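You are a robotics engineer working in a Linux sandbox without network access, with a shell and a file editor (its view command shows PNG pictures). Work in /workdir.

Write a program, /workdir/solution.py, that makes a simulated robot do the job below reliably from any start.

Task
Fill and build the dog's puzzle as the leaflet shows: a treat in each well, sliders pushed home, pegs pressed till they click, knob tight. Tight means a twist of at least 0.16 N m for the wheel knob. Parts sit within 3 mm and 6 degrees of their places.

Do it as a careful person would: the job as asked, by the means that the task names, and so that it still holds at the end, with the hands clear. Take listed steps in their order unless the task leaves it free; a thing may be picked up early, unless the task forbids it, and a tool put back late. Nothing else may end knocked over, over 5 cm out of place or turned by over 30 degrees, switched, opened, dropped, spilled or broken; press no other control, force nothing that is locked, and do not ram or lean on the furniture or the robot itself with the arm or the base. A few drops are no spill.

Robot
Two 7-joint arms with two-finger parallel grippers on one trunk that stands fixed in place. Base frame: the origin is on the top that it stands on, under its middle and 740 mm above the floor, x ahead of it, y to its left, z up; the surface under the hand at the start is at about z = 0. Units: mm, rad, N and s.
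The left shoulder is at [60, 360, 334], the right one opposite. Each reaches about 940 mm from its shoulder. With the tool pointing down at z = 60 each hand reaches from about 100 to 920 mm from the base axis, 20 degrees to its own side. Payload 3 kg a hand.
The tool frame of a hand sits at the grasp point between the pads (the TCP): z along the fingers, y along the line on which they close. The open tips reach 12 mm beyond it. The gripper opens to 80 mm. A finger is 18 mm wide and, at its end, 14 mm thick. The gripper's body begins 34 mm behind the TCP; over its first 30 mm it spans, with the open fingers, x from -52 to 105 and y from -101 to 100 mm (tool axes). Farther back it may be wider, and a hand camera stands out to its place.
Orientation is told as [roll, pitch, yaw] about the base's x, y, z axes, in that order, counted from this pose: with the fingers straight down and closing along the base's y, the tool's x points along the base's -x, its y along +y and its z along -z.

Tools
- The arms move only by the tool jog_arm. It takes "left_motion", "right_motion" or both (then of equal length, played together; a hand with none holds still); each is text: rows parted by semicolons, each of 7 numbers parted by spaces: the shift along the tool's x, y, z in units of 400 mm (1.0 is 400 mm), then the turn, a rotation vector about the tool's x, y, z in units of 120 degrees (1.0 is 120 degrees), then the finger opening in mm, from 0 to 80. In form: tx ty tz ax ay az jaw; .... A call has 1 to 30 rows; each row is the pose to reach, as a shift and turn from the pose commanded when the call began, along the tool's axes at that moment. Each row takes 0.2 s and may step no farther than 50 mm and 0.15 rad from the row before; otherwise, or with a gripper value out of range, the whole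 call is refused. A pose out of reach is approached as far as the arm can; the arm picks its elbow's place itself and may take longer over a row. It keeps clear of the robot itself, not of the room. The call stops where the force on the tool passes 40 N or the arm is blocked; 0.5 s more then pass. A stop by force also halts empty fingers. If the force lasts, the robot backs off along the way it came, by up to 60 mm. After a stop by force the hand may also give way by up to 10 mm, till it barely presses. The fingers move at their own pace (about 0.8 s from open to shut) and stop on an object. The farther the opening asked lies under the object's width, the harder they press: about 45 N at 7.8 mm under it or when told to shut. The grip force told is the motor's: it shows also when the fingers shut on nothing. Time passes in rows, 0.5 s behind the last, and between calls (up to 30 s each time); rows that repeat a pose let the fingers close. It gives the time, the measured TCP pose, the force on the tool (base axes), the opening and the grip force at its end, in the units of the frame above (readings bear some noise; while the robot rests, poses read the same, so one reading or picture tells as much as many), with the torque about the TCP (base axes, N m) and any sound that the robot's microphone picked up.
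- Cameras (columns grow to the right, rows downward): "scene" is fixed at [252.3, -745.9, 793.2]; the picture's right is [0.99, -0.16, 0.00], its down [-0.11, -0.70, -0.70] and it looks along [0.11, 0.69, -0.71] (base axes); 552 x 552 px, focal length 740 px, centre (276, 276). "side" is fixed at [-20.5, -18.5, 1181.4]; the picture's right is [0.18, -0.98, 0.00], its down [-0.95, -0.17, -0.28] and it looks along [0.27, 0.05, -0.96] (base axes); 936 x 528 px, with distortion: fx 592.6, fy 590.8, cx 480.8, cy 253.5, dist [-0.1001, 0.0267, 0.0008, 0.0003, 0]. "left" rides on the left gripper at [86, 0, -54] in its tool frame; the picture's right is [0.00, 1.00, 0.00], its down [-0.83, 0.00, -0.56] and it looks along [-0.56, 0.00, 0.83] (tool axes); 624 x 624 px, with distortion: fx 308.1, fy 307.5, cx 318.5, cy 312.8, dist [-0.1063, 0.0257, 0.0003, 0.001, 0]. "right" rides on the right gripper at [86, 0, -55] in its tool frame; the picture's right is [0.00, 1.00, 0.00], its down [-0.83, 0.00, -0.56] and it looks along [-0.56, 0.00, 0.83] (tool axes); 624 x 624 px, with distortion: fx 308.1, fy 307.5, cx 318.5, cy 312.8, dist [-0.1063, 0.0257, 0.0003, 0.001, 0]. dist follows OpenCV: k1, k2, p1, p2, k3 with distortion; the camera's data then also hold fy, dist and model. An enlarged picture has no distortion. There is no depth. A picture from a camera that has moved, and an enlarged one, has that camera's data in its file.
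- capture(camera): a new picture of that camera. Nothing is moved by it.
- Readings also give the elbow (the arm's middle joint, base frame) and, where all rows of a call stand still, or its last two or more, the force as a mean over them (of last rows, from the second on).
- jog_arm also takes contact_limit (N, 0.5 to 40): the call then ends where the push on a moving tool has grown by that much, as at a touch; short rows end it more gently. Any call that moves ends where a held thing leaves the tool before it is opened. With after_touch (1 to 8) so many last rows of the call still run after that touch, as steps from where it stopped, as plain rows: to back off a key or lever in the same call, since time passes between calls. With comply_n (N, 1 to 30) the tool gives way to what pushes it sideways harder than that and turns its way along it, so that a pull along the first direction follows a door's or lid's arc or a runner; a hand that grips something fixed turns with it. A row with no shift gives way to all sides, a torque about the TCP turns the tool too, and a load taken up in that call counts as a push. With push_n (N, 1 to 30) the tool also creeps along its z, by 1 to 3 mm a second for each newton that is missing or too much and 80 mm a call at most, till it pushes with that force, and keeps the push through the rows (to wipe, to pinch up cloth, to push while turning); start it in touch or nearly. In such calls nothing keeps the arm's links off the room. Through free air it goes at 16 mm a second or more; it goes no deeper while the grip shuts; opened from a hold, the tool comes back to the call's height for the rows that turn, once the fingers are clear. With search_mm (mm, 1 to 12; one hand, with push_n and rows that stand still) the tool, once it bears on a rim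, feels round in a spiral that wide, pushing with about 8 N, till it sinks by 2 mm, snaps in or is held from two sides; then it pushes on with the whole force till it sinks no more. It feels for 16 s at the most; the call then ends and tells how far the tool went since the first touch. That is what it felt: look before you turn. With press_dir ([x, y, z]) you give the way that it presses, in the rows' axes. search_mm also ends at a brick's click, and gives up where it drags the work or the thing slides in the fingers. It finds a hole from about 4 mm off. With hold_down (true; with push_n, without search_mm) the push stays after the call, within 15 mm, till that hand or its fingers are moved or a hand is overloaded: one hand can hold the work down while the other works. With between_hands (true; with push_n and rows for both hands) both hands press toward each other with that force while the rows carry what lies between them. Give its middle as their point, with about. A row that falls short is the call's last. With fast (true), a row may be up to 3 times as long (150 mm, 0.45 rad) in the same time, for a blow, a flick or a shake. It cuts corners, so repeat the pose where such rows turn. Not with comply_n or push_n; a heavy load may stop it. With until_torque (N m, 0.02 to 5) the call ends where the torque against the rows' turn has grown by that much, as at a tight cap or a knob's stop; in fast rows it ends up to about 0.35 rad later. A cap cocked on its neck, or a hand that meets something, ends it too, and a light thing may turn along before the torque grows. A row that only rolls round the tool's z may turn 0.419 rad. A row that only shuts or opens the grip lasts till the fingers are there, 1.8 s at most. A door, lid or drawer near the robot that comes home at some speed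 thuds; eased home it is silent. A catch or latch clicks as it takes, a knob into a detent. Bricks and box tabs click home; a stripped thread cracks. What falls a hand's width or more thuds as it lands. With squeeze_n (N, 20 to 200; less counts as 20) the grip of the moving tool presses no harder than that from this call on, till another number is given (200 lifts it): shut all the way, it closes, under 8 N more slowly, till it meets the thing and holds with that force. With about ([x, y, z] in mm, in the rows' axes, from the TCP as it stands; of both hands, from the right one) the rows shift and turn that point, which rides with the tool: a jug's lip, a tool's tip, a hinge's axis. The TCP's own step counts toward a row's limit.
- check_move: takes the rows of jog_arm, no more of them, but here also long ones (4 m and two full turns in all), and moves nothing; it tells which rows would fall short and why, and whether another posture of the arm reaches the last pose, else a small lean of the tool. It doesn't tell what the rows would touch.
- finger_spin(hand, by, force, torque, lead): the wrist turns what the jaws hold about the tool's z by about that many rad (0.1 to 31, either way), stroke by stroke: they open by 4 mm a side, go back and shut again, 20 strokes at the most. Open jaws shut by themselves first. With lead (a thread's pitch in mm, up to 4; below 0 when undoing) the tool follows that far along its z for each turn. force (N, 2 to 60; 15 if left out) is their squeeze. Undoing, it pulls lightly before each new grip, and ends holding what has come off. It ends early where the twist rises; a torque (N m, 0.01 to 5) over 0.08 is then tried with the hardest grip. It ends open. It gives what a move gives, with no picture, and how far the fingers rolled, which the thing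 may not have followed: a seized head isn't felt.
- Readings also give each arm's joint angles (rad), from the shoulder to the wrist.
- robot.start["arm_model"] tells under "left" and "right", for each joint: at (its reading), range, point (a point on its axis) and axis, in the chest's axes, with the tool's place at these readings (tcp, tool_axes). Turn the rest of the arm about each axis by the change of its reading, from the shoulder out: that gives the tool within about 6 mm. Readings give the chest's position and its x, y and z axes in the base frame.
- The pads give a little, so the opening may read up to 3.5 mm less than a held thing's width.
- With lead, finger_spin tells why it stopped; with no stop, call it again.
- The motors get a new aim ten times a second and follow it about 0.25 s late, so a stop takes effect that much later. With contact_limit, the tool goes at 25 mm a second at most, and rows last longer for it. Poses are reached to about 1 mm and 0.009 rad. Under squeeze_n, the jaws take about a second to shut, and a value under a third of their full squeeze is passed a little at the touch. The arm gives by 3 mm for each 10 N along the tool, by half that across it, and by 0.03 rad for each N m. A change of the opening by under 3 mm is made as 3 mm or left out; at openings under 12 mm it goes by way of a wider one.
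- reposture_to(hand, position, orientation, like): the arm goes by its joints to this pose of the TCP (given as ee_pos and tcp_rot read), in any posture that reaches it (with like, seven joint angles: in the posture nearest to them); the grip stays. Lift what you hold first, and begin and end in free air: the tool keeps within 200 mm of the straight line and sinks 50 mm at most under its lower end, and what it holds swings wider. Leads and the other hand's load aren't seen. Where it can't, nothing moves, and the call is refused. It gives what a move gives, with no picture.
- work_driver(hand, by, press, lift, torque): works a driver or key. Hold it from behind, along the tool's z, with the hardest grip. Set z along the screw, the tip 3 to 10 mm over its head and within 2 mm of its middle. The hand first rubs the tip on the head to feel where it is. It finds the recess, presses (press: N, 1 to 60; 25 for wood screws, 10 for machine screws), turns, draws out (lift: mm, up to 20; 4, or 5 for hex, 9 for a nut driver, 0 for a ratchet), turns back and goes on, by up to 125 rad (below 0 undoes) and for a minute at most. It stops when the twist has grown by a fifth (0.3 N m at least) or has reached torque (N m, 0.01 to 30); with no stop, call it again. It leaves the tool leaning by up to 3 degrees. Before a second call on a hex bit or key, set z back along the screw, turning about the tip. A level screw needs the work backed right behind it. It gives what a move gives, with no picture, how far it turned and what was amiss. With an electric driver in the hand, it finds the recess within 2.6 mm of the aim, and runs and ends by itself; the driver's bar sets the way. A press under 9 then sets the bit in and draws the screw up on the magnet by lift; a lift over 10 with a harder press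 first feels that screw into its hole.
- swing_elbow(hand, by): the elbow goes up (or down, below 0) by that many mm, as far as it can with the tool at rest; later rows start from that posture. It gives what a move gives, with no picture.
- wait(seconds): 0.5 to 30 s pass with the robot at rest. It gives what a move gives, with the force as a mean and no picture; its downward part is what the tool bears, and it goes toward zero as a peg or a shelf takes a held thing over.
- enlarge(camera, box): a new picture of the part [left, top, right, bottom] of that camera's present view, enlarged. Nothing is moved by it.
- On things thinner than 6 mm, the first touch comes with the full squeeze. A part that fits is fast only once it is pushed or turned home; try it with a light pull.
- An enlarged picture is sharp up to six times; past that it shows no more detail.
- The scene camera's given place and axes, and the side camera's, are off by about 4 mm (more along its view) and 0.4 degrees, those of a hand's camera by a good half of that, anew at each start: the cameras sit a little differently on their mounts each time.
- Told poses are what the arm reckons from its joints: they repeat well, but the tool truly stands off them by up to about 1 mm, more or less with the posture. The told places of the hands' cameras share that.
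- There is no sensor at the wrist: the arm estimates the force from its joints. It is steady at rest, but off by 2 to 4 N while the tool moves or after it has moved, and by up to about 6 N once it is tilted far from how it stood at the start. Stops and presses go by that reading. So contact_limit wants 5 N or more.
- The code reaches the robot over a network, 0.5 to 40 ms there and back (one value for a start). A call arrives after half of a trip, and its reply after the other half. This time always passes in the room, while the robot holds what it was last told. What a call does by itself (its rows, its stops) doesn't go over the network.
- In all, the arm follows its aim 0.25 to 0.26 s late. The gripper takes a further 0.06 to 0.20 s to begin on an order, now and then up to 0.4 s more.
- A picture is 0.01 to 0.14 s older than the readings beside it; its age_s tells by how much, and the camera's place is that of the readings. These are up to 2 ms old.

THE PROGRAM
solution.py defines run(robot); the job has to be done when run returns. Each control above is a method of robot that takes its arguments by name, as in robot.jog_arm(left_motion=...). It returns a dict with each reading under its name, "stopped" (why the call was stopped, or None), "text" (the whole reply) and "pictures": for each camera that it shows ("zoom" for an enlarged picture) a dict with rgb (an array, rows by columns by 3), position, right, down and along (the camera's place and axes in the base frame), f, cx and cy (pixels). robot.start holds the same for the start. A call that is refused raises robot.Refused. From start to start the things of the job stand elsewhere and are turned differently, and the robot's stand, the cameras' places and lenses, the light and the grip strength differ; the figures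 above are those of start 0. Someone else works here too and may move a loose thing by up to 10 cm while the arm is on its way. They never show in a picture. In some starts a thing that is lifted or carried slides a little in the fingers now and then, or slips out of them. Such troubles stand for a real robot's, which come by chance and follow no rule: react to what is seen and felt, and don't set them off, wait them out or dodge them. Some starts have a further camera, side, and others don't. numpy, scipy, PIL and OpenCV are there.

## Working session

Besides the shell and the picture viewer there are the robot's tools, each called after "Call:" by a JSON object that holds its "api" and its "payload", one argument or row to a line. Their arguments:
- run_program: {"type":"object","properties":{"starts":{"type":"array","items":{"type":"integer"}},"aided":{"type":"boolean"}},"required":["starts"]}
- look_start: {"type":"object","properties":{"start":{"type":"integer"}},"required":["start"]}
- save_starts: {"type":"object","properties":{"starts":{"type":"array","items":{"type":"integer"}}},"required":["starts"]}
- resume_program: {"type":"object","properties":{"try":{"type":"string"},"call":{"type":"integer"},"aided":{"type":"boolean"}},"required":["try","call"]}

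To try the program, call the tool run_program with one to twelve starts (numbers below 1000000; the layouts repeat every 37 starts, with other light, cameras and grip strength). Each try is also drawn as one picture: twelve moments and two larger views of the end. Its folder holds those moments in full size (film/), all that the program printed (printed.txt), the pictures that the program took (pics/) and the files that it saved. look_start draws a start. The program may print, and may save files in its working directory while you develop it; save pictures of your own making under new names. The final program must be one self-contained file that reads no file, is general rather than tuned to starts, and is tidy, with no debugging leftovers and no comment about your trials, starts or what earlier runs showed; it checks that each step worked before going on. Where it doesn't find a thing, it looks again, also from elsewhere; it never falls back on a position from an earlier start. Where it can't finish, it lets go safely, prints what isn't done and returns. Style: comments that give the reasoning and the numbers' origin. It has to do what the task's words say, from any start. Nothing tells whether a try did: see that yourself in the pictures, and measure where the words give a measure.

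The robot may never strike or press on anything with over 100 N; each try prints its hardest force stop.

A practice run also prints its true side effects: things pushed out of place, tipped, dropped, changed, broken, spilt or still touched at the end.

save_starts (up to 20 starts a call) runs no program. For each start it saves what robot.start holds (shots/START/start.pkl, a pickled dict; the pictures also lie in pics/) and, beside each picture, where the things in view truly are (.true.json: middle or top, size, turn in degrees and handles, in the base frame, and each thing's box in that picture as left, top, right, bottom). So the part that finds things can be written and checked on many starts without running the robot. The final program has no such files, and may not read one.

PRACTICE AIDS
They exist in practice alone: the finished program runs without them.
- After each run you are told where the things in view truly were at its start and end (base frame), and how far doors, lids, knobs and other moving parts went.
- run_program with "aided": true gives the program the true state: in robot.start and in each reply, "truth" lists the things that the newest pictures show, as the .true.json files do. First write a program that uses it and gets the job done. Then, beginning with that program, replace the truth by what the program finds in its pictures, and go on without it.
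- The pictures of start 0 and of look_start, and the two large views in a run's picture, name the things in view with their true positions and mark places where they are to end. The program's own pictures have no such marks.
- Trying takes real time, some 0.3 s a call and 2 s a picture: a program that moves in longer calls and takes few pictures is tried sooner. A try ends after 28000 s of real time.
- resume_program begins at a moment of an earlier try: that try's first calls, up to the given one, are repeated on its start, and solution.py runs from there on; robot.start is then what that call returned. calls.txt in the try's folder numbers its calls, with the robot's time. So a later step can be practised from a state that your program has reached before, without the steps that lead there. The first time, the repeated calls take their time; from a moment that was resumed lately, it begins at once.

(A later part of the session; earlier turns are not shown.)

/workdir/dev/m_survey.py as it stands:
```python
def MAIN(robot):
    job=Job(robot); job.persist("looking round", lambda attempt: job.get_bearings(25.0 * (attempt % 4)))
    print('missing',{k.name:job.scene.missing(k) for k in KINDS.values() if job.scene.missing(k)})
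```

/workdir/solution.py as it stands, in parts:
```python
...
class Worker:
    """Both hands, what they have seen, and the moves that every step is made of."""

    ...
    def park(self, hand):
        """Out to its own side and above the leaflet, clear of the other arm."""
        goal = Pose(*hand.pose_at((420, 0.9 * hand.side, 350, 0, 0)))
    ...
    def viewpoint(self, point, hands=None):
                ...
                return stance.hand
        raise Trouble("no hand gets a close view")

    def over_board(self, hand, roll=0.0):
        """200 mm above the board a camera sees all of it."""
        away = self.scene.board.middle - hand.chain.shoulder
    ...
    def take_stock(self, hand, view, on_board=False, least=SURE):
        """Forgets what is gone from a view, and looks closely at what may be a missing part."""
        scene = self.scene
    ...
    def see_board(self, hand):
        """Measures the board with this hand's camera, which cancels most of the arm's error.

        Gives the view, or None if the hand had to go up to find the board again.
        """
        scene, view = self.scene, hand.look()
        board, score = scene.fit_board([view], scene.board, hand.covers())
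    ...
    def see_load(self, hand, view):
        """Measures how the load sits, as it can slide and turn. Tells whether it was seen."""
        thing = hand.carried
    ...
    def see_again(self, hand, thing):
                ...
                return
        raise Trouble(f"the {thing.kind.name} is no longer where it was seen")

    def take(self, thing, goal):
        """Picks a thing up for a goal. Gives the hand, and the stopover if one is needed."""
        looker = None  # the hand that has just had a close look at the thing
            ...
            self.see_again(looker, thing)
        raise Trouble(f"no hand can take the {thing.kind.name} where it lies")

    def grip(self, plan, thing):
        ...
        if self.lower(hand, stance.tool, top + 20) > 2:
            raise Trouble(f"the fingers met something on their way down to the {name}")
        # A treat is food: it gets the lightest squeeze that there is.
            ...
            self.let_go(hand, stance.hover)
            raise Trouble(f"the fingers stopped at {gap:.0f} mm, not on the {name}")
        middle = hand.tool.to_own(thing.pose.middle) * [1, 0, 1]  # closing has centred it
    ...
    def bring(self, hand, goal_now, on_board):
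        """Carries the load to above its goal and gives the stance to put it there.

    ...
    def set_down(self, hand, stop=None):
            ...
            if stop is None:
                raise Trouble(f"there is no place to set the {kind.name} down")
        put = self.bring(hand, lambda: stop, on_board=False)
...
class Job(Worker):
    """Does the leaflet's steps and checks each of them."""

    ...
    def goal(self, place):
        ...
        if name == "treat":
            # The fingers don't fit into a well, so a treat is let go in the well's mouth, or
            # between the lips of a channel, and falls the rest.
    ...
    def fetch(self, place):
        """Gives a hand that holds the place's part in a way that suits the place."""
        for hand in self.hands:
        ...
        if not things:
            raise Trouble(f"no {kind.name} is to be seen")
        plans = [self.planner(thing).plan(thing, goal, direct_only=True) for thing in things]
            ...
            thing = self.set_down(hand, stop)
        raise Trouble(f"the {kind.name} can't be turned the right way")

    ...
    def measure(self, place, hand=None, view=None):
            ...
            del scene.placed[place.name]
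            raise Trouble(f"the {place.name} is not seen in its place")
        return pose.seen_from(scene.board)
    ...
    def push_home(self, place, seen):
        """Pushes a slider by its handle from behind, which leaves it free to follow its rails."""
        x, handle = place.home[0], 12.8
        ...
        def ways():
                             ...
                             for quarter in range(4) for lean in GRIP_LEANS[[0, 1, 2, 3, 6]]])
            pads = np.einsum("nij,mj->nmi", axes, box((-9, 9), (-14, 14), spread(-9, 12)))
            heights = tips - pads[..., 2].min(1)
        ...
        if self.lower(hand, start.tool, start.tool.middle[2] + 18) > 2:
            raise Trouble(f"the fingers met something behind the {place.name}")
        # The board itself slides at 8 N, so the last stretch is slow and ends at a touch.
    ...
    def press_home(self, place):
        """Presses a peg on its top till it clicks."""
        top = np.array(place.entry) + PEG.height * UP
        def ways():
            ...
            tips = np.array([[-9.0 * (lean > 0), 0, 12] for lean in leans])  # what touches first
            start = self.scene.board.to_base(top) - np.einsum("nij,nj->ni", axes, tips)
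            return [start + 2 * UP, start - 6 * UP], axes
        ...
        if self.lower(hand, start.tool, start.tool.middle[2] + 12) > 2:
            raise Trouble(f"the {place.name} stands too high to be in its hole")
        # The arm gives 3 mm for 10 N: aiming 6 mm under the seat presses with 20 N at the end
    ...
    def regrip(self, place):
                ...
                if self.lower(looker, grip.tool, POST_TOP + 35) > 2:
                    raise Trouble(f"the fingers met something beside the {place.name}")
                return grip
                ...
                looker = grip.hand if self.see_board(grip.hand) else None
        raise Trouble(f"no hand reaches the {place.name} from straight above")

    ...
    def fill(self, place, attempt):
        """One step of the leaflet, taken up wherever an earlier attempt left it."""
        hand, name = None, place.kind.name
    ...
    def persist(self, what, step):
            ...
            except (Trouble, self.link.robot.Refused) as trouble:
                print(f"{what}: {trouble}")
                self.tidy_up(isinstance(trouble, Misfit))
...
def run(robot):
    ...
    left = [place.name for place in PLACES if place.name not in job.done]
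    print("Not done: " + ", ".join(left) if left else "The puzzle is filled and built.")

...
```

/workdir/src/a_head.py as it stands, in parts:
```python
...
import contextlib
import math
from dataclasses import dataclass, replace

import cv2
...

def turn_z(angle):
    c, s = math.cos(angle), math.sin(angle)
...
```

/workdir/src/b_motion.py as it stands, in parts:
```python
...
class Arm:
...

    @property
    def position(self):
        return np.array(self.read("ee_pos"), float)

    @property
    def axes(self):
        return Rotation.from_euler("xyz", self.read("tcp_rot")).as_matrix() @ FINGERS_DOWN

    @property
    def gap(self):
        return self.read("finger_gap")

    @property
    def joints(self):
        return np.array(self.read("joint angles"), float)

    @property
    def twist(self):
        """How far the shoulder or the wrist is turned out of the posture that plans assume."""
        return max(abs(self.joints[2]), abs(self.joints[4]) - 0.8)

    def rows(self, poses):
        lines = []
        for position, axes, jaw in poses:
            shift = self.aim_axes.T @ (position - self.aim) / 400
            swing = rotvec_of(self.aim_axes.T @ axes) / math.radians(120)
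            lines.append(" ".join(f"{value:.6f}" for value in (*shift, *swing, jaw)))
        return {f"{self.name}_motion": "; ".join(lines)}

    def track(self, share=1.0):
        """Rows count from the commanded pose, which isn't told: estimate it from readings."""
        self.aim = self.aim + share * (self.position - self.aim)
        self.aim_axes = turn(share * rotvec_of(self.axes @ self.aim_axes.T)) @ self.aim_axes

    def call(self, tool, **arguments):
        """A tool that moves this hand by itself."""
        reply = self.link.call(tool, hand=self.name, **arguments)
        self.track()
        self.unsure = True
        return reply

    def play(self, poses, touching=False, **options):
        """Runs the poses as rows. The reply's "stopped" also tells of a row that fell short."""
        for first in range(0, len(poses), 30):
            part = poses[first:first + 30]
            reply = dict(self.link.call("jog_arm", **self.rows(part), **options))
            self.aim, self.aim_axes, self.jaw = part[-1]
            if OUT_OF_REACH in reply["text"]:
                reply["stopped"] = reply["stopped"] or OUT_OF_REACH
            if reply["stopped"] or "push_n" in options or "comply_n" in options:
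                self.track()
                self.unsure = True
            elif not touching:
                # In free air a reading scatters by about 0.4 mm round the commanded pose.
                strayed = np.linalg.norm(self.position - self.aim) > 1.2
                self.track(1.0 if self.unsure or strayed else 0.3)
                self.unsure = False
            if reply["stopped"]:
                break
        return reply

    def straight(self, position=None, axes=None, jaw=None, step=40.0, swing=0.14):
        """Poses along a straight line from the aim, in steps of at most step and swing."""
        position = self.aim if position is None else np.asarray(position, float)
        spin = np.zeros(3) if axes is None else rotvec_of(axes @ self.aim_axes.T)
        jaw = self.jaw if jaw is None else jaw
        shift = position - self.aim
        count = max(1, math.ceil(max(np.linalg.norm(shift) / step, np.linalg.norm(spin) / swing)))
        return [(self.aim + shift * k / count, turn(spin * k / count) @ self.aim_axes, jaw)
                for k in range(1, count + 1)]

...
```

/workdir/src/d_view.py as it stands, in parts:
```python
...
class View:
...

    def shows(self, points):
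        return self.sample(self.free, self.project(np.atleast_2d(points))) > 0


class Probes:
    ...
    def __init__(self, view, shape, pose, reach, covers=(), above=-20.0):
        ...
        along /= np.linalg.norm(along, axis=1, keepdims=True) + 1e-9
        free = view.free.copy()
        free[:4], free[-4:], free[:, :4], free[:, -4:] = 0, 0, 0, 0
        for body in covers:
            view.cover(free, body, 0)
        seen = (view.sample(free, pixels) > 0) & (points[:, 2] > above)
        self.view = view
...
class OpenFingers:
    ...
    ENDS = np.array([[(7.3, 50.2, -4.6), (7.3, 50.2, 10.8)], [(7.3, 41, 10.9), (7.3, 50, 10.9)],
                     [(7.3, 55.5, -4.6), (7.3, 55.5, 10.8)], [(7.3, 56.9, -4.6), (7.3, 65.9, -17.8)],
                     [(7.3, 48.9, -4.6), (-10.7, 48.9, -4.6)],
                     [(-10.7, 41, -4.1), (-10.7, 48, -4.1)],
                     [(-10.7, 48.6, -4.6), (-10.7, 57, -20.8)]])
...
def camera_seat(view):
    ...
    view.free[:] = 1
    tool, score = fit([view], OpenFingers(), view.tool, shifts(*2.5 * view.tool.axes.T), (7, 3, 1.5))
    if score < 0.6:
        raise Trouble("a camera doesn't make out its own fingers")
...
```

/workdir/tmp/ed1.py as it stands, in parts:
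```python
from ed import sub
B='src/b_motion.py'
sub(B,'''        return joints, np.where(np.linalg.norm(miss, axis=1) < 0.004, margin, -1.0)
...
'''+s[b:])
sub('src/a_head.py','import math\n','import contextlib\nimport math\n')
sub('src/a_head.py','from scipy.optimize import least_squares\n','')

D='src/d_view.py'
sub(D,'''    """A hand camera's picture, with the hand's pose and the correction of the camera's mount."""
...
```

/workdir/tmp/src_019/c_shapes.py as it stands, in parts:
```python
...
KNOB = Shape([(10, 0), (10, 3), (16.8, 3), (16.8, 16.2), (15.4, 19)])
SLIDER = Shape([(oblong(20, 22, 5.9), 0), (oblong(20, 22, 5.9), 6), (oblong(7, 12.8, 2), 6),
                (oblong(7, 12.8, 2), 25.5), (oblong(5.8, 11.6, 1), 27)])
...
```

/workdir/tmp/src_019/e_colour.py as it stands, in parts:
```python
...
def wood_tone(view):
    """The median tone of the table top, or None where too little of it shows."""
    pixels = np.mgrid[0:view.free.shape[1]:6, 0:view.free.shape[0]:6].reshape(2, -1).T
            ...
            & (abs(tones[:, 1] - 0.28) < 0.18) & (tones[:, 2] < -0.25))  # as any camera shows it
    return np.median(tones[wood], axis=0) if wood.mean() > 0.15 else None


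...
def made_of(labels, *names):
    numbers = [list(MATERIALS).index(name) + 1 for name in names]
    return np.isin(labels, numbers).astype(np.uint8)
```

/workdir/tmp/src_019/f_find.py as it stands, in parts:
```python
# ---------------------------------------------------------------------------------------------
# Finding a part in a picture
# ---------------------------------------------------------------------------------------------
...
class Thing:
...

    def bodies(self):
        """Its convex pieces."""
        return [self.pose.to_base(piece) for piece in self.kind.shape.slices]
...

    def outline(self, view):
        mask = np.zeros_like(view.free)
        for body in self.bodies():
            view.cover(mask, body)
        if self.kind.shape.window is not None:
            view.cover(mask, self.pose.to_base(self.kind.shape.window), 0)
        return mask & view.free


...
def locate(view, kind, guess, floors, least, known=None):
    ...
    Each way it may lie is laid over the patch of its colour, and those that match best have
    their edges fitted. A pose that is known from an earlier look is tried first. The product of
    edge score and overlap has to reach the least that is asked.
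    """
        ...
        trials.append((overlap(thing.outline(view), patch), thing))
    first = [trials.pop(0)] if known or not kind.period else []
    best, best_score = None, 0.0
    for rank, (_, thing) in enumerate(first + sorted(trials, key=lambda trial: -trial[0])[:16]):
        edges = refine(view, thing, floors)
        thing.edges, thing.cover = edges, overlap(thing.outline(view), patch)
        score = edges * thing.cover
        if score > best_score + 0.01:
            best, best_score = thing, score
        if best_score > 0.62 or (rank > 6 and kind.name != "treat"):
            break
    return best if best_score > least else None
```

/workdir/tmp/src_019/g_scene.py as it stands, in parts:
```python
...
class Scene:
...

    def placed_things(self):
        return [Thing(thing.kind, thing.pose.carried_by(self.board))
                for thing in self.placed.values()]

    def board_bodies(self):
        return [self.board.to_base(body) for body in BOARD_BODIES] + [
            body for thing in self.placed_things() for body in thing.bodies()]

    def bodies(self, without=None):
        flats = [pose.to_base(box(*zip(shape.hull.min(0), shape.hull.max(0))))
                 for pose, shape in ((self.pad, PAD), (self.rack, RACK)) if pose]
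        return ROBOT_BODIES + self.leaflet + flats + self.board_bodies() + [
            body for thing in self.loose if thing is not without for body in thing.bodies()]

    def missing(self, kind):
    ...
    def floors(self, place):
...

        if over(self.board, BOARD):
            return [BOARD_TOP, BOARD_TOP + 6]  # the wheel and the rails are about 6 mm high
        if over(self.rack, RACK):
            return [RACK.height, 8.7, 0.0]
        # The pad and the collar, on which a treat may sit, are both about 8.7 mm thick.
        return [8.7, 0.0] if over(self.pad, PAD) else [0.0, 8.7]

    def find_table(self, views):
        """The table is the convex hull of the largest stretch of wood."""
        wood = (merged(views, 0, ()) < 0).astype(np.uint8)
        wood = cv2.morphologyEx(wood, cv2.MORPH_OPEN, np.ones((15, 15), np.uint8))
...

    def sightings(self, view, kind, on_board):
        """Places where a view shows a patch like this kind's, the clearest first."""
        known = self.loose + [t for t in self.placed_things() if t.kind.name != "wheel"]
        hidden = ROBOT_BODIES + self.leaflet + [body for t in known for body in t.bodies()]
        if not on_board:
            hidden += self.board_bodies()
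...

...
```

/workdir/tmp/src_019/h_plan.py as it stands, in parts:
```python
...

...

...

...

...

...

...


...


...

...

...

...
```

```bash
cd /workdir/tmp && cat ed.py && cat > e1.py <<'EOF'
from ed import sub
sub('src/b_motion.py','''            if OUT_OF_REACH in reply["text"]:
                reply["stopped"] = reply["stopped"] or OUT_OF_REACH
''','''            missed = (np.linalg.norm(self.position - self.aim) > 1.5
                      or angle_between(self.axes, self.aim_axes) > 0.03)
            if missed and OUT_OF_REACH in reply["text"]:
                reply["stopped"] = reply["stopped"] or OUT_OF_REACH
''')
sub('src/b_motion.py','''"""Runs the poses as rows. The reply's "stopped" also tells of a row that fell short."""''','''"""Runs the poses as rows. The reply's "stopped" also tells if the arm fell short."""''')
sub('src/a_head.py','''def turn_z(angle):''','''def angle_between(axes, other):
    return np.linalg.norm(rotvec_of(axes.T @ other))


def turn_z(angle):''')
sub('src/d_view.py','''                     [(7.3, 55.5, -4.6), (7.3, 55.5, 10.8)], [(7.3, 56.9, -4.6), (7.3, 65.9, -17.8)],
''','''                     [(7.3, 55.5, -4.6), (7.3, 55.5, 10.8)],
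                     [(7.3, 56.9, -4.6), (7.3, 65.9, -17.8)],
''')
sub('src/d_view.py','''    tool, score = fit([view], OpenFingers(), view.tool, shifts(*2.5 * view.tool.axes.T), (7, 3, 1.5))
''','''    freedom = shifts(*2.5 * view.tool.axes.T)
    tool, score = fit([view], OpenFingers(), view.tool, freedom, (7, 3, 1.5))
''')
# locate
sub('src/f_find.py','''    first = [trials.pop(0)] if known or not kind.period else []
    best, best_score = None, 0.0
    for rank, (_, thing) in enumerate(first + sorted(trials, key=lambda trial: -trial[0])[:16]):
        edges = refine(view, thing, floors)
        thing.edges, thing.cover = edges, overlap(thing.outline(view), patch)
        score = edges * thing.cover
        if score > best_score + 0.01:
            best, best_score = thing, score
        if best_score > 0.62 or (rank > 6 and kind.name != "treat"):
            break
''','''    first = bool(known) + (not kind.period)
    trials[first:] = sorted(trials[first:], key=lambda trial: -trial[0])
    best, best_score = None, 0.0
    for _, thing in trials[:17 if kind.name == "treat" else 8]:  # a treat looks alike all round
        score = refine(view, thing, floors) * overlap(thing.outline(view), patch)
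        if score > best_score + 0.01:
            best, best_score = thing, score
        if best_score > 0.72:
            break
''')
sub('src/f_find.py','''their edges fitted. A pose that is known from an earlier look is tried first. The product of
    edge score and overlap has to reach the least that is asked.''','''their edges fitted, after the pose known from an earlier look and the upright one. The
    product of edge score and overlap has to reach the least that is asked.''')
sub('src/f_find.py','''    def outline(self, view):
        mask = np.zeros_like(view.free)
        for body in self.bodies():
            view.cover(mask, body)
        if self.kind.shape.window is not None:
            view.cover(mask, self.pose.to_base(self.kind.shape.window), 0)
        return mask & view.free
''','''    @property
    def top(self):
        return self.pose.to_base(self.kind.shape.hull)[:, 2].max()

    def outline(self, view, covers=()):
        mask = np.zeros_like(view.free)
        for body in self.bodies():
            view.cover(mask, body)
        window = self.kind.shape.window
        for body in [*covers, *([] if window is None else [self.pose.to_base(window)])]:
            view.cover(mask, body, 0)
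        return mask & view.free


@dataclass
class Place:
    """Where a part belongs: its foot in the board's frame."""
    name: str
    kind: Kind
    home: tuple
    entry: tuple  # where the hand lets it go, to be screwed, pushed or pressed home from there
    rim: float  # the height at which it may first touch something on its way down

    def thing(self, foot):
        return Thing(self.kind, self.kind.resting(foot, np.eye(3), foot[2]))


def leaflet_places():
    """In the leaflet's order. The wheel's window lies over the far well, along the board's y."""
    def place(name, kind, home, rim, entry=None):
        return Place(name, KINDS[kind], home, entry or home, rim)

    lips, sides = 41.0, list(zip(("first", "second"), CHANNELS))
    stack = BOARD_TOP + np.cumsum([0, WHEEL.height, COLLAR.height])
    return [
        *(place(f"treat {number}", "treat", (*well, WELL_FLOOR), lips)
          for number, well in enumerate(WELLS, 1)),
        place("wheel", "wheel", (*POST, stack[0]), POST_TOP),
        place("collar", "collar", (*POST, stack[1]), POST_TOP),
        place("knob", "knob", (*POST, stack[2]), POST_TOP, (*POST, 70.0)),  # the thread's start
        # A slider drops in where the channel has no lips, short of the peg's hole.
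        *(place(f"{side} slider", "slider", (x, SLIDER_HOME, BOARD_TOP), lips, (x, -45, BOARD_TOP))
          for side, x in sides),
        # A peg's 12 mm shank goes in freely but for the last 5.6 mm.
        *(place(f"{side} peg", "peg", (x, PEG_HOLE, BOARD_TOP - 12), lips,
                (x, PEG_HOLE, BOARD_TOP - 6)) for side, x in sides),
        *(place(f"{colour} cone", f"{colour} cone", (*well, BOARD_TOP - 7), BOARD_TOP)
          for colour, well in CONE_WELLS.items()),
    ]


PLACES = leaflet_places()
''')
sub('src/f_find.py','''# Finding a part in a picture''','''# The parts, their places, and finding a part in a picture''')
# scene
sub('src/g_scene.py','''        if over(self.board, BOARD):
            return [BOARD_TOP, BOARD_TOP + 6]  # the wheel and the rails are about 6 mm high
        if over(self.rack, RACK):
            return [RACK.height, 8.7, 0.0]
        # The pad and the collar, on which a treat may sit, are both about 8.7 mm thick.
        return [8.7, 0.0] if over(self.pad, PAD) else [0.0, 8.7]
''','''        if over(self.board, BOARD):
            # The top itself; the rails and the wheel's disc; a cone's well; the wheel's hub.
            return [BOARD_TOP, BOARD_TOP + 6, BOARD_TOP - 7, BOARD_TOP + WHEEL.height]
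        if over(self.rack, RACK):
            return [RACK.height, 8.7, 0.0]
        discs = [thing.foot + 5.3 for thing in self.loose
                 if thing.kind.shape is WHEEL and apart(thing.pose.middle, place) < WHEEL.radius]
        # The pad and the collar, on which a treat may sit, are both about 8.7 mm thick.
        return discs + ([8.7, 0.0] if over(self.pad, PAD) else [0.0, 8.7])
''')
sub('src/g_scene.py','''    def sightings(self, view, kind, on_board):
        """Places where a view shows a patch like this kind's, the clearest first."""
        known = self.loose + [t for t in self.placed_things() if t.kind.name != "wheel"]
        hidden = ROBOT_BODIES + self.leaflet + [body for t in known for body in t.bodies()]
''','''    def sightings(self, view, kind, on_board, covers):
        """Places where a view shows a patch like this kind's, the clearest first."""
        alike = [thing for thing in self.loose + self.placed_things()
                 if set(thing.kind.materials) & set(kind.materials)]
        hidden = [*ROBOT_BODIES, *self.leaflet, *covers,
                  *(body for thing in alike for body in thing.bodies())]
''')
sub('src/g_scene.py','''    def forget_gone(self, view):''','''    def note_fallen_treats(self, view):
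        """A treat that slips from the fingers over a well may have landed in it."""
        for place in PLACES:
            if place.kind.shape is TREAT and place.name not in self.placed:
                top = circle(*place.home[:2], WELL_FLOOR + TREAT.height, 6)[0]
                if share(view, self.board.to_base(top), "treat") > 0.6:
                    self.placed[place.name] = place.thing(place.home)

    def forget_gone(self, view):''')
sub('src/e_colour.py','''    return np.isin(labels, numbers).astype(np.uint8)
''','''    return np.isin(labels, numbers).astype(np.uint8)


def share(view, points, *names):
    """The share of these points at which a view shows one of the materials."""
    return view.sample(made_of(view.labels, *names).astype(np.float32), view.project(points)).mean(-1)
''')
EOF
python3 e1.py
```

```text
def sub(p,a,b):
    p='/workdir/'+p; s=open(p).read(); assert s.count(a)==1,(p,a,s.count(a)); open(p,'w').write(s.replace(a,b))
```

```bash
cd /workdir/tmp && cat > e2.py <<'EOF'
from ed import sub
sub('src/g_scene.py','''        alike = [thing for thing in self.loose + self.placed_things()
                 if set(thing.kind.materials) & set(kind.materials)]
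        hidden = [*ROBOT_BODIES, *self.leaflet, *covers,
                  *(body for thing in alike for body in thing.bodies())]
''','''        hidden = [*ROBOT_BODIES, *self.leaflet, *covers]
        for thing in self.loose + self.placed_things():
            # The wheel and the collar are flat, so that another part may sit on them.
            if thing.kind.shape not in (WHEEL, COLLAR) or thing.kind.materials == kind.materials:
                hidden += thing.bodies()
''')
sub('src/e_colour.py','''    return view.sample(made_of(view.labels, *names).astype(np.float32), view.project(points)).mean(-1)
''','''    matches = made_of(view.labels, *names).astype(np.float32)
    return view.sample(matches, view.project(points)).mean(-1)
''')
P='src/h_plan.py'
sub(P,'''        self.mount = np.zeros(6)
        self.wood = np.array([4.8, 0.27, -0.43])  # the middle of what cameras show, till measured
''','''        self.seat = self.wood = None  # the camera's place on the tool, and its tone for the table
''')
sub(P,'''    def developed(self, picture, measure_wood=False):
        view = View(picture, self.tool, self.gap, self.mount)
        wood = wood_tone(view) if measure_wood else None
        self.wood = self.wood if wood is None else wood
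        view.labels = label_materials(view, self.wood)
        return view

    def look(self, measure_wood=False):
        reply = self.link.call("capture", camera=self.name)
        return self.developed(reply["pictures"][self.name], measure_wood)
''','''    def play(self, poses, touching=False, **options):
        reply = super().play(poses, touching, **options)
        if self.load and (self.gap < 5 or "left the tool" in reply["text"]):
            name, self.load = self.load.kind.name, None
            raise Trouble(f"the {name} slipped out of the fingers")
        return reply

    def spin(self, angle, torque):
        """Turns the knob along its thread. Gives the angle turned, and whether it got stiff."""
        reply = self.call("finger_spin", by=angle, force=15, torque=torque,
                          lead=math.copysign(KNOB_PITCH, angle))
        self.jaw = min(80, self.gap)
        rolled = re.search(r"fingers rolled: (-?[\\d.]+)", reply["text"])
        return float(rolled[1]) if rolled else 0.0, "twist" in (reply["stopped"] or "")

    def developed(self, picture):
        view = View(picture, self.tool, self.gap, self.seat)
        view.labels = label_materials(view, self.wood)
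        return view

    def look(self, gauge=False):
        """A picture. One of the table, with the fingers wide open, can also gauge the camera."""
        picture = self.link.call("capture", camera=self.name)["pictures"][self.name]
        self.track()  # what is seen counts from the measured pose, and so must the next move
        if gauge:
            self.seat = camera_seat(View(picture, self.tool, self.gap))
            self.wood = wood_tone(View(picture, self.tool, self.gap, self.seat))
        return self.developed(picture)
''')
sub('src/a_head.py','import math\n','import math\nimport re\n')
sub('src/e_colour.py','''    """The median tone of the table top, or None where too little of it shows."""''','''    """The median tone of the table top."""''')
sub('src/e_colour.py','''    return np.median(tones[wood], axis=0) if wood.mean() > 0.15 else None
''','''    if wood.mean() < 0.1:
        raise Trouble("too little of the table is seen")
    return np.median(tones[wood], axis=0)
''')
sub('src/c_shapes.py','''SLIDER = Shape(''','''KNOB_PITCH = 1.25
SLIDER = Shape(''')
sub(P,'''    roll: float  # the last joint's angle
    cost: float
''','''    roll: float  # the last joint's angle
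    cost: float
    onward: tuple = ()  # poses that the hand has to reach from there
''')
sub(P,'''        turned = abs(self.roll - self.hand.read("joint angles")[6])
        return 0.5 if self.hand.parked else 0.1 * turned + 0.15 * (not self.is_near())
''','''        turned = abs(self.roll - self.hand.joints[6])
        return 0.5 if self.hand.parked else 0.1 * turned + 0.15 * (not self.is_near())
''')
sub(P,'''                and np.linalg.norm(rotvec_of(self.hand.axes.T @ self.tool.axes)) < 0.15)

''','''                and angle_between(self.hand.axes, self.tool.axes) < 0.15)


def handiest(stances):
    return min(stances, key=lambda stance: stance.cost + stance.effort, default=None)

''')
sub(P,'''    leans: tuple = (-0.9, 1.1)

''','''    give: float = 0.06  # how much more, should it have turned in the fingers
    leans: tuple = (-0.9, 1.1)

''')
sub(P,'''            for k, roll, margin in zip(chosen, joints[:, 6], margins.reshape(2, -1).min(0)):
                tool = Pose(positions[k], axes[k])
                if margin > 0.06 and not self.was_refused(hand, tool):
                    cost = (costs[:, k].min() + abs(yaw_and_lean(axes[k])[1])
                            + 4 * max(0, 0.3 - margin))
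''','''            strains = hand.chain.strain(joints).reshape(2, -1).max(0)
            margins = margins.reshape(2, -1).min(0)
            for k, roll, margin, strain in zip(chosen, joints[:, 6], margins, strains):
                tool = Pose(positions[k], axes[k])
                if margin > 0.06 and not self.was_refused(hand, tool):
                    cost = (costs[:, k].min() + abs(yaw_and_lean(axes[k])[1])
                            + 4 * max(0, 0.3 - margin) + 1.5 * strain)
''')
sub(P,'''np.trace(old.tool.axes.T @ tool.axes) > 2.9 for old in self.refused)''','''np.trace(old.tool.axes.T @ tool.axes) > 2.9  # within 0.3 rad
                   for old in self.refused)''')
sub(P,'''    def puts(self, hand, load, width, goal):
        """All ways to let go of a load at the goal. The hand's lean sets the load's tilt."""
        axis = load.pose.axes[:, 2]
        slant = math.atan2(-axis[0], -axis[2])  # from upright, with the fingers straight down
        found = []
        for tilt in {goal.tilt, -goal.tilt}:
            wanted = wrap(tilt - slant)
            lean = np.clip(wanted, *goal.leans)
            if abs(wanted - lean) > goal.slop:
                continue
            yaws = YAWS
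''','''    def puts(self, hand, load, width, goal, eased=False):
        """All ways to let go of a load at the goal. The hand's lean sets the load's tilt.

        Grips are chosen by the strict terms, so the eased ones leave room for how they turn out.
        """
        axis = load.pose.axes[:, 2]
        slant = math.atan2(-axis[0], -axis[2])  # from upright, with the fingers straight down
        give, leans = goal.give * eased, np.array(goal.leans) * (1 + 0.1 * eased)
        ways = {(wrap(tilt - slant), np.clip(wrap(tilt - slant) + askew, *leans))
                for tilt in (goal.tilt, -goal.tilt) for askew in (0, -give, give)}
        found = []
        for wanted, lean in sorted(ways):
            if abs(wanted - lean) > goal.slop + give + 1e-6:
                continue
            yaws = YAWS
''')
sub(P,'''                                                    goal.slack, load)):''','''                                                    goal.slack + eased, load)):''')
sub(P,'''            costs += 3 * np.maximum(0, abs(radius - 550) - 190)
''','''            costs += 3 * np.maximum(0, abs(radius - 550) - 190)
        costs += 3 * np.maximum(0, 250 - MAP[..., 0])  # nearer in, the mast cramps the arms
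''')
sub(P,'''            if kind.name != "peg":
                # A treat tips back onto its foot from 53 degrees, a cone from 40.
                slop = {TREAT: 0.6, CONE: 0.4}.get(kind.shape, 0.1)
                yield Goal(place + 0.5 * UP, slack=3, slop=slop, leans=(-0.5, 0.9))
            if kind.name == "peg" or (tilt > 1.3 and kind.lying):
                yield Goal(place + 0.5 * UP, tilt=kind.lying, slack=3, slop=0.1, leans=(-0.5, 0.95))
''','''            goal = Goal(place + 0.5 * UP, slack=3, slop=0.1, give=0.1, leans=(-0.5, 0.9))
            if kind.name != "peg":
                # A treat tips back onto its foot from 53 degrees, a cone from 40.
                yield replace(goal, slop={TREAT: 0.6, CONE: 0.4}.get(kind.shape, goal.slop))
            if kind.name == "peg" or (tilt > 1.3 and kind.lying):
                yield replace(goal, tilt=kind.lying, leans=(-0.5, 0.95))
''')
EOF
python3 e2.py; grep -n "slack" ../src/h_plan.py
```

```text
160:    slack: float = 0.5  # how much higher it may be let go
188:    def stances(self, hand, positions, axes, width, opening, slack, load=None):
189:        """Stances for the tool poses that work, each raised by up to its slack; else None."""
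195:        costs = np.where(rises <= slack, MARGIN_COSTS + 0.1 * rises, np.inf)
245:            slack = np.maximum(0, contact[2] - 3 - tips)
248:                                                   slack))
277:                                                    goal.slack + eased, load)):
320:            goal = Goal(place + 0.5 * UP, slack=3, slop=0.1, give=0.1, leans=(-0.5, 0.9))
378:            stop = Goal(place + 0.5 * UP, slack=3, slop=math.pi, leans=(0, 0))
```

```bash
cd /workdir/tmp && cat > e3.py <<'EOF'
from ed import sub
G='src/g_scene.py'
sub(G,'def sightings(self, view, kind, on_board, covers):','def sightings(self, view, kind, on_board):')
sub(G,'hidden = [*ROBOT_BODIES, *self.leaflet, *covers]','hidden = ROBOT_BODIES + self.leaflet')
sub(G,'''    def placed_things(self):
        return [Thing(thing.kind, thing.pose.carried_by(self.board))
                for thing in self.placed.values()]

    def board_bodies(self):
        return [self.board.to_base(body) for body in BOARD_BODIES] + [
            body for thing in self.placed_things() for body in thing.bodies()]

    def bodies(self, without=None):
''','''    def placed_things(self, without=()):
        return [thing.carried_by(self.board) for thing in self.placed.values()
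                if thing not in without]

    def board_bodies(self, without=()):
        return [self.board.to_base(body) for body in BOARD_BODIES] + [
            body for thing in self.placed_things(without) for body in thing.bodies()]

    def bodies(self, without=()):
''')
sub(G,'''        return ROBOT_BODIES + self.leaflet + flats + self.board_bodies() + [
            body for thing in self.loose if thing is not without for body in thing.bodies()]
''','''        return ROBOT_BODIES + self.leaflet + flats + self.board_bodies(without) + [
            body for thing in self.loose if thing not in without for body in thing.bodies()]

    def higher_than(self, height):
        """What stands on the board, from this height up: it may hide what lies lower."""
        return [np.maximum(body, [-np.inf, -np.inf, max(height, BOARD_TOP)])
                for body in self.board_bodies()[1:] if body[:, 2].max() > height + 1]
''')
sub(G,'''    def note_fallen_treats(self, view):
        """A treat that slips from the fingers over a well may have landed in it."""
        for place in PLACES:
            if place.kind.shape is TREAT and place.name not in self.placed:
                top = circle(*place.home[:2], WELL_FLOOR + TREAT.height, 6)[0]
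                if share(view, self.board.to_base(top), "treat") > 0.6:
                    self.placed[place.name] = place.thing(place.home)
''','''    def shows_treat(self, view, place):
        """Whether a well holds a treat. A ring of 6 mm lies on its top, wherever it sits."""
        ring = circle(*place.home[:2], WELL_FLOOR + TREAT.height, 6)[0]
        return share(view, self.board.to_base(ring), "treat") > 0.5

    def note_fallen_treats(self, view):
        """A treat that slips from the fingers over a well may land in it."""
        for place in PLACES:
            if (place.kind.shape is TREAT and place.name not in self.placed
                    and self.missing(place.kind) > 0 and self.shows_treat(view, place)):
                self.placed[place.name] = place.thing(place.home)
''')
sub('src/f_find.py','''    def bodies(self):
        """Its convex pieces."""''','''    def carried_by(self, frame):
        return Thing(self.kind, self.pose.carried_by(frame))

    def bodies(self):
        """Its convex pieces."""''')
sub('src/f_find.py','''    def outline(self, view, covers=()):
        mask = np.zeros_like(view.free)
        for body in self.bodies():
            view.cover(mask, body)
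        window = self.kind.shape.window
        for body in [*covers, *([] if window is None else [self.pose.to_base(window)])]:
            view.cover(mask, body, 0)
        return mask & view.free
''','''    def outline(self, view):
        mask = np.zeros_like(view.free)
        for body in self.bodies():
            view.cover(mask, body)
        if self.kind.shape.window is not None:
            view.cover(mask, self.pose.to_base(self.kind.shape.window), 0)
        return mask & view.free
''')
sub('src/d_view.py','''    def shows(self, points):
        return self.sample(self.free, self.project(np.atleast_2d(points))) > 0
''','''    def clear_of(self, covers):
        """A mask of the pixels that neither the hand nor one of these convex bodies hides."""
        free = self.free.copy()
        free[:4], free[-4:], free[:, :4], free[:, -4:] = 0, 0, 0, 0
        for body in covers:
            self.cover(free, body, 0)
        return free

    def shows(self, points, covers=()):
        """The share of the points that are in sight."""
        return self.sample(self.clear_of(covers), self.project(points)).mean()
''')
sub('src/d_view.py','''        free = view.free.copy()
        free[:4], free[-4:], free[:, :4], free[:, -4:] = 0, 0, 0, 0
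        for body in covers:
            view.cover(free, body, 0)
        seen =''','''        free = view.clear_of(covers)
        seen =''')
sub(G,'view.shows(thing.pose.to_base(thing.kind.shape.hull[::8])).mean() > 0.9','view.shows(thing.pose.to_base(thing.kind.shape.hull[::8])) > 0.9')
P='src/h_plan.py'
sub(P,'''        return Thing(self.load.kind, self.load.pose.carried_by(self.tool))
''','''        return self.load.carried_by(self.tool)

    @property
    def eye(self):
        return self.tool.to_base(self.seat)
''')
sub(P,'''    def __init__(self, scene, hands, refused, thing=None):
        self.scene, self.hands, self.refused = scene, hands, refused
        self.relief = Relief(scene.bodies(without=thing))
''','''    def __init__(self, scene, hands, refused, without):
        self.scene, self.hands, self.refused = scene, hands, refused
        self.relief = Relief(scene.bodies(without))
''')
EOF
python3 e3.py
cat > ../src/i_worker.py <<'EOF'
# ---------------------------------------------------------------------------------------------
# Looking round, travelling, taking and setting down
# ---------------------------------------------------------------------------------------------

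# TCP x, y (for the left hand), z and lean for looking over the table. A lean of 0.6 points the
# camera straight down. The first sees a whole half; the others see behind and between things.
LOOKOUTS = [(540, 370, 420, 0.45), (470, 600, 340, 0.5), (420, 0, 360, 0.35),
            (330, 620, 260, 0.75), (600, 150, 340, 0.3), (400, 60, 300, 0.75)]
# Heights to travel at, and insets (see Arm.corners). The knob's top is at 89, the leaflet's at 245.
AIRWAYS = [(0, 0), (90, 0), (130, 0), (180, 0), (130, 0.4), (260, 0), (260, 0.4), (330, 0.8)]
SURE, LIKELY = 0.45, 0.3  # a part in plain view scores over 0.5, a look-alike up to 0.4
GUARD = 8.0  # N; the force reading is off by up to 4 N while the tool moves


class Worker:
    """Both hands, what they have seen, and the moves that every step is made of."""

    def __init__(self, robot):
        self.link = Link(robot)
        self.hands = [Hand(self.link, name) for name in ("left", "right")]
        self.active = self.hands[0]  # one hand works at a time, while the other is parked
        self.scene = Scene()
        self.refused = []  # stances that turned out not to work

    def planner(self, *without):
        return Planner(self.scene, self.hands, self.refused, without)

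    # Travelling

    def ways(self, hand, goal, lowest):
        """The corners of the ways that clear everything, the lowest first, or of the least bad."""
        if self.scene.board is None:
            yield hand.corners(goal, AIRWAYS[-1][0], 0)
            return
        relief = Relief(self.scene.bodies())
        points = [HAND_BODY, finger_points(0, max(hand.gap, 40))]
        points = np.vstack(points + ([np.vstack(hand.load.bodies())[::4]] if hand.load else []))
        if apart(hand.aim, goal.middle) > 150:  # things may have been moved into a long way
            lowest = max(lowest, 130)
        best, least = None, math.inf
        for height, inset in dict.fromkeys((max(z, lowest), inset) for z, inset in AIRWAYS):
            corners = hand.corners(goal, height, inset)
            positions, axes = map(np.array, zip(*hand.route(corners, 0.15)))
            # Fast rows cut corners, so the way needs more headroom than its ends have.
            ends = np.minimum(*(np.linalg.norm(positions - end, axis=1)
                                for end in (hand.aim, goal.middle)))
            lack = relief.lowest(positions, axes, points)[1] + np.minimum(ends / 3, 15)
            fault = max(0, (lack - positions[:, 2]).max())
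            fault += 30 * (hand.chain.solve(positions[::3], axes[::3])[1].min() < 0)
            if fault < least:
                best, least = corners, fault
            if not fault:
                yield corners
        if least:
            yield best

    def course(self, hand, goal, jaw, lowest, then):
        """Rows to the goal, and whether the robot can run them and go on to the poses after."""
        for corners in self.ways(hand, goal, lowest):
            poses = [(*pose, jaw) for pose in hand.route(corners, 0.7)]
            if not hand.falls_short(poses + [(pose.middle, pose.axes, jaw) for pose in then]):
                return poses, True
        return poses, False

    def fly(self, hand, goal, jaw=None, lowest=0, then=(), insist=False):
        """Goes to a pose through free air. Tells whether the robot can."""
        hand.raise_elbow()
        jaw = hand.jaw if jaw is None else jaw
        poses, possible = self.course(hand, goal, jaw, lowest, then)
        leaving = apart(hand.aim, goal.middle) > 100
        if (hand.twist > 0.7 and not possible) or (hand.twist > 1.5 and leaving):
            self.rise(hand, 200)
            hand.untwist()
            hand.parked = False
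            poses, possible = self.course(hand, goal, jaw, lowest, then)
        if possible or insist:
            hand.parked = False
            stopped = hand.play(poses, fast=True)["stopped"]
            if stopped and not insist:
                raise Trouble(f"the {hand.name} hand was stopped on its way: {stopped}")
        return possible

    def park(self, hand):
        """Out to its own side and above the leaflet, clear of the other arm."""
        if not hand.parked:
            goal = Pose(*hand.pose_at((420, 0.9 * hand.side, 350, 0, 0)))
            self.fly(hand, goal, lowest=200, insist=True)
            hand.parked = np.linalg.norm(hand.position - goal.middle) < 100

    def travel(self, hand, goal, jaw=None, lowest=0, then=()):
        self.park(self.hands[hand is self.hands[0]])
        self.active = hand
        return self.fly(hand, goal, jaw, lowest, then)

    def approach(self, stance, jaw=None):
        """Goes to the height above a stance. One that doesn't get there isn't tried again."""
        self.refused.append(stance)
        if not self.travel(stance.hand, stance.above, jaw, then=[stance.tool, *stance.onward]):
            return False
        self.refused.pop()
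        return True

    def home_in(self, choose, look, jaw=None):
        """Goes above the chosen stance, looks and chooses anew, till the hand is above it already.

        Gives that stance, or None when there is none to choose.
        """
        looker = None
        for _ in range(30):
            stance = choose()
            if stance is None or (stance.hand is looker and stance.is_near()):
                return stance
            if self.approach(stance, jaw):
                looker = stance.hand if look(stance.hand) else None
                if not looker:
                    self.refused.append(stance)
        return None

    def rise(self, hand, height):
        if hand.aim[2] < height:
            hand.go([*hand.aim[:2], height], step=35)

    def lower(self, stance, clear):
        """Comes straight down into a stance, feeling its way below the clear height.

        Gives how far above it the hand stays. Guarded rows run at 25 mm/s, so with the arm's
        lag and give a touch ends below 35 N.
        """
        hand, tool = stance.hand, stance.tool
        poses = hand.straight([*tool.middle[:2], hand.aim[2]], tool.axes)
        clear = np.clip(clear, tool.middle[2] + 5, hand.aim[2])
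        heights = np.linspace(hand.aim[2], clear, math.ceil((hand.aim[2] - clear) / 25) + 1)
        poses += [(np.array([*tool.middle[:2], z]), tool.axes, hand.jaw) for z in heights[1:]]
        if hand.play(poses)["stopped"] or OUT_OF_REACH == hand.go(
                tool.middle, tool.axes, step=5, touching=True, contact_limit=GUARD)["stopped"]:
            self.refused.append(stance)
            raise Trouble(f"the {hand.name} hand can't come down there")
        return hand.position[2] - tool.middle[2]

    # Looking

    def lookout(self, hand, number, shift=0.0):
        x, y, z, lean = LOOKOUTS[number]
        goal = Pose(np.array([x - shift, hand.side * y, z]), attitude(0, lean))
        return self.travel(hand, goal, 80, lowest=min(z, 330))

    def viewpoint(self, point, unlike=()):
        """Brings a camera to look steeply down on a point, from close by and from a new side."""
        axes = [attitude(yaw, lean) for yaw in YAWS for lean in (0.3, 0.6)]

        def choose():
            planner, places = self.planner(), [point + 25 * UP] * len(axes)
            return handiest(
                stance for hand in self.hands
                for stance in filter(None, planner.stances(hand, places, axes, 0, 50, 80))
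                if all(apart(stance.above.to_base(hand.seat), eye) > 60 for eye in unlike))

        if not self.home_in(choose, lambda hand: True, jaw=50):
            raise Trouble("no hand gets a close view")
        return self.active

    def over_board(self, hand):
        """200 mm above the board a camera sees all of it."""
        away = self.scene.board.middle - hand.chain.shoulder
        radius = np.clip(math.hypot(*away[:2]), 380, 720)
        for shy in (0, 30, 60):  # a radius nearer the middle of the reach, should the arm balk
            goal = hand.pose_at((radius + np.sign(550 - radius) * shy, heading(away), 200, 0, 0))
            if self.travel(hand, Pose(*goal), None if hand.load else 80, lowest=200):
                break

    def get_bearings(self, attempt):
        """Gauges both cameras and finds the table, the board, the obstacles and the parts."""
        views = []
        for hand, number in zip([*self.hands, self.hands[1]], (0, 0, 2)):
            if not self.lookout(hand, number, shift=25.0 * (attempt % 4)):
                raise Trouble(f"the {hand.name} hand doesn't get a view of the table")
            views.append(hand.look(gauge=number == 0))
        self.scene.find_table(views)
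        self.scene.find_board(views)
        self.scene.find_fixtures(views)
        self.take_stock(self.active, views[-1])
        for hand in self.hands[::-1]:
            for number in (0, 1):
                if self.lookout(hand, number):
                    self.take_stock(hand, hand.look())

    def take_stock(self, hand, view, on_board=False, least=SURE):
        """Forgets what is gone from a view, and looks closely at what may be a missing part."""
        scene = self.scene
        scene.forget_gone(view)
        if on_board:
            scene.note_fallen_treats(view)
        for kind in KINDS.values():
            places = scene.sightings(view, kind, on_board) if scene.missing(kind) > 0 else []
            for place in places[:scene.missing(kind) + 2]:
                if scene.missing(kind) > 0:
                    thing = locate(hand.zoom(view, place, kind.shape), kind, place,
                                   scene.floors(place), least)
                    if thing and not scene.twin(thing):
                        scene.loose.append(thing)

    def search(self, kind, thorough):
        """Looks from more and more places, and on the board too, till one more such part shows."""
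        missing = self.scene.missing(kind)

        def shows_one(hand, least=SURE):
            self.take_stock(hand, hand.look(), True, least)
            return self.scene.missing(kind) < missing

        if shows_one(self.active):
            return
        self.over_board(self.active)
        self.scene.find_board([self.active.look()])
        if shows_one(self.active):
            return
        rounds = [((0, 2, 1), SURE), ((3, 4, 5), SURE), ((0, 2), LIKELY)]
        for numbers, least in rounds if thorough else rounds[:1]:
            for hand in sorted(self.hands, key=lambda hand: hand.parked):
                if any(self.lookout(hand, number) and shows_one(hand, least) for number in numbers):
                    return

    def see_board(self, hand):
        """Measures the board with this hand's camera, which cancels most of the arm's error.

        Gives the view, or None if the hand had to go up to find the board again. A good fit
        scores about 0.8; a weak one counts only if it confirms what is known.
        """
        scene, view = self.scene, hand.look()
        board, score = scene.fit_board([view], scene.board, hand.covers())
        change = board.seen_from(scene.board)
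        if score > (0.35 if np.linalg.norm(change.middle) < 2.5 and abs(change.yaw) < 0.02 else 0.5):
            scene.board = board
            return view
        self.over_board(hand)
        scene.find_board([hand.look()], hand.covers())
        return None

    def see_load(self, hand, view):
        """Measures how the load sits, as it can slide and turn. Tells whether it was seen."""
        thing, y = hand.carried, hand.axes[:, 1]
        shape, zoom = thing.kind.shape, hand.zoom(view, thing.pose.middle, thing.kind.shape)
        # A treat is soft: it shows as thin as the fingers stand apart.
        squash = np.eye(3) - (shape is TREAT) * (1 - hand.gap / hand.width) * np.outer(y, y)
        before = Pose(thing.pose.middle, squash @ thing.pose.axes)
        sight = unit(before.middle - view.camera.middle)
        across = shifts(2 * np.cross(y, sight), 0.4 * y)
        pose, score = fit([zoom], shape, before, across, (3, 1.5))
        # Its depth and tilt hardly show, so they are changed only for a plainly better fit.
        deep = across + shifts(3 * sight)
        free = deep + swings(0.1 * y)
        trials = [(pose, deep), (pose, free)]
        if np.linalg.norm(pose.middle - before.middle) > 1.5 or score < 0.5:
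            trials += [(before.moved(np.r_[-slide * UP, swing * y]), free)
                       for slide, swing in ((5, 0), (0, 0.3), (0, -0.3))]
        for start, freedom in trials:
            trial = fit([zoom], shape, start, freedom, (5, 1.5))
            pose, score = trial if trial[1] > score + 0.04 else (pose, score)
        if score > 0.25:
            axes = Rotation.from_matrix(np.linalg.solve(squash, pose.axes)).as_matrix()
            hand.load = Thing(thing.kind, Pose(pose.middle, axes).seen_from(hand.tool))
        return score > 0.25

    def see_again(self, hand, thing):
        view = hand.look()
        self.take_stock(hand, view)
        if thing in self.scene.loose:
            self.scene.loose.remove(thing)
            place = thing.pose.middle
            seen = locate(hand.zoom(view, place, thing.kind.shape), thing.kind, place,
                          self.scene.floors(place), LIKELY, thing.pose)
            if seen and not self.scene.twin(seen):
                thing.pose = seen.pose
                self.scene.loose.append(thing)
                return
        raise Trouble(f"the {thing.kind.name} is no longer where it was seen")

    # Taking and setting down

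    def take(self, thing, goal):
        """Picks a thing up for a goal. Gives the hand, and the stopover if one is needed."""
        looker = None  # the hand that has just had a close look at the thing
        for _ in range(30):
            planner = self.planner(thing)
            plan = planner.plan(thing, goal) or planner.rescue(thing)
            if not plan:
                if looker:
                    break
                looker = self.viewpoint(thing.pose.middle)
            elif plan.grip.hand is not looker or not plan.grip.is_near():
                if not self.approach(plan.grip, min(80, plan.grip.width + APPROACH)):
                    continue
                looker = plan.grip.hand
            else:
                self.grip(plan, thing)
                return looker, plan.stop
            self.see_again(looker, thing)
        raise Trouble(f"no hand can take the {thing.kind.name} where it lies")

    def grip(self, plan, thing):
        stance, hand, name = plan.grip, plan.grip.hand, thing.kind.name
        hand.jaw = min(80, stance.width + APPROACH)
        short = self.lower(stance, thing.top + 20)
        self.scene.loose.remove(thing)
        if short > 2:
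            self.refused.append(stance)
            raise Trouble(f"the fingers met something on their way down to the {name}")
        # A treat is food: it gets the lightest squeeze that there is.
        hand.go(jaw=0, touching=True, squeeze_n=20 if name == "treat" else 40)
        gap = hand.gap
        hand.width = max(gap, stance.width)
        # The pads give by up to 3.5 mm; any other opening means a miss or a wrong hold.
        if not (-4 < gap - stance.width < 1.5 if plan.square else gap > 10):
            self.let_go(hand, stance.hover)
            raise Trouble(f"the fingers stopped at {gap:.0f} mm, not on the {name}")
        middle = hand.tool.to_own(thing.pose.middle) * [1, 0, 1]  # closing has centred it
        hand.load = Thing(thing.kind, Pose(middle, stance.tool.axes.T @ thing.pose.axes))
        self.rise(hand, stance.hover + 10)

    def bring(self, hand, goal_now, on_board):
        """Carries the load to above its goal and gives the stance to put it there."""
        name = hand.load.kind.name

        def choose():
            planner, terms = self.planner(), (hand, hand.load, hand.width, goal_now())
            return handiest(planner.puts(*terms) or planner.puts(*terms, eased=True))

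        def look(_hand):
            view = self.see_board(hand) if on_board else hand.look()
            if view and not self.see_load(hand, view) and on_board:
                raise Misfit(f"the {name} is not made out between the fingers")
            return view

        put = self.home_in(choose, look)
        if not put:
            raise Misfit(f"the {name} can't be put there as it is held")
        return put

    def let_go(self, hand, hover):
        hand.load = None
        hand.go(jaw=min(80, hand.width + RELEASE), touching=True)
        self.rise(hand, hover)

    def set_down(self, hand, planned=None):
        """Puts the load on the table: at its planned stopover, else wherever and however it can."""
        kind = hand.load.kind
        stops = list(self.planner().stopovers(kind, math.pi, hand.position))
        stops += [replace(stop, slack=15, slop=math.pi, leans=(0, 0)) for stop in stops]
        for stop in filter(None, [planned, *stops]):
            with contextlib.suppress(Misfit):
                put = self.bring(hand, lambda stop=stop: stop, on_board=False)
                break
        else:
            raise Trouble(f"there is no place to set the {kind.name} down")
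        self.lower(put, put.tool.middle[2] + 15)
        pose = hand.carried.pose
        axes = pose.axes if stop.tilt else turn_z(pose.yaw if kind.period else 0)
        self.let_go(hand, put.hover)
        thing = Thing(kind, kind.resting(pose.middle, axes, 0))
        self.scene.loose.append(thing)
        self.see_again(hand, thing)
        return thing

    def recover(self):
        """After trouble, frees the hand at work and lifts it straight up out of harm's way."""
        hand = self.active
        hand.track()
        if not hand.load and hand.gap > hand.jaw + 5:
            hand.go(jaw=min(80, hand.gap + RELEASE), touching=True)
        self.rise(hand, 160)


EOF
cat > ../src/j_job.py <<'EOF'
# ---------------------------------------------------------------------------------------------
# The leaflet's steps
# ---------------------------------------------------------------------------------------------

TRIES = 12
KNOB_TORQUE = 0.25  # N m: the 0.16 asked for, and half as much again for the reading's error
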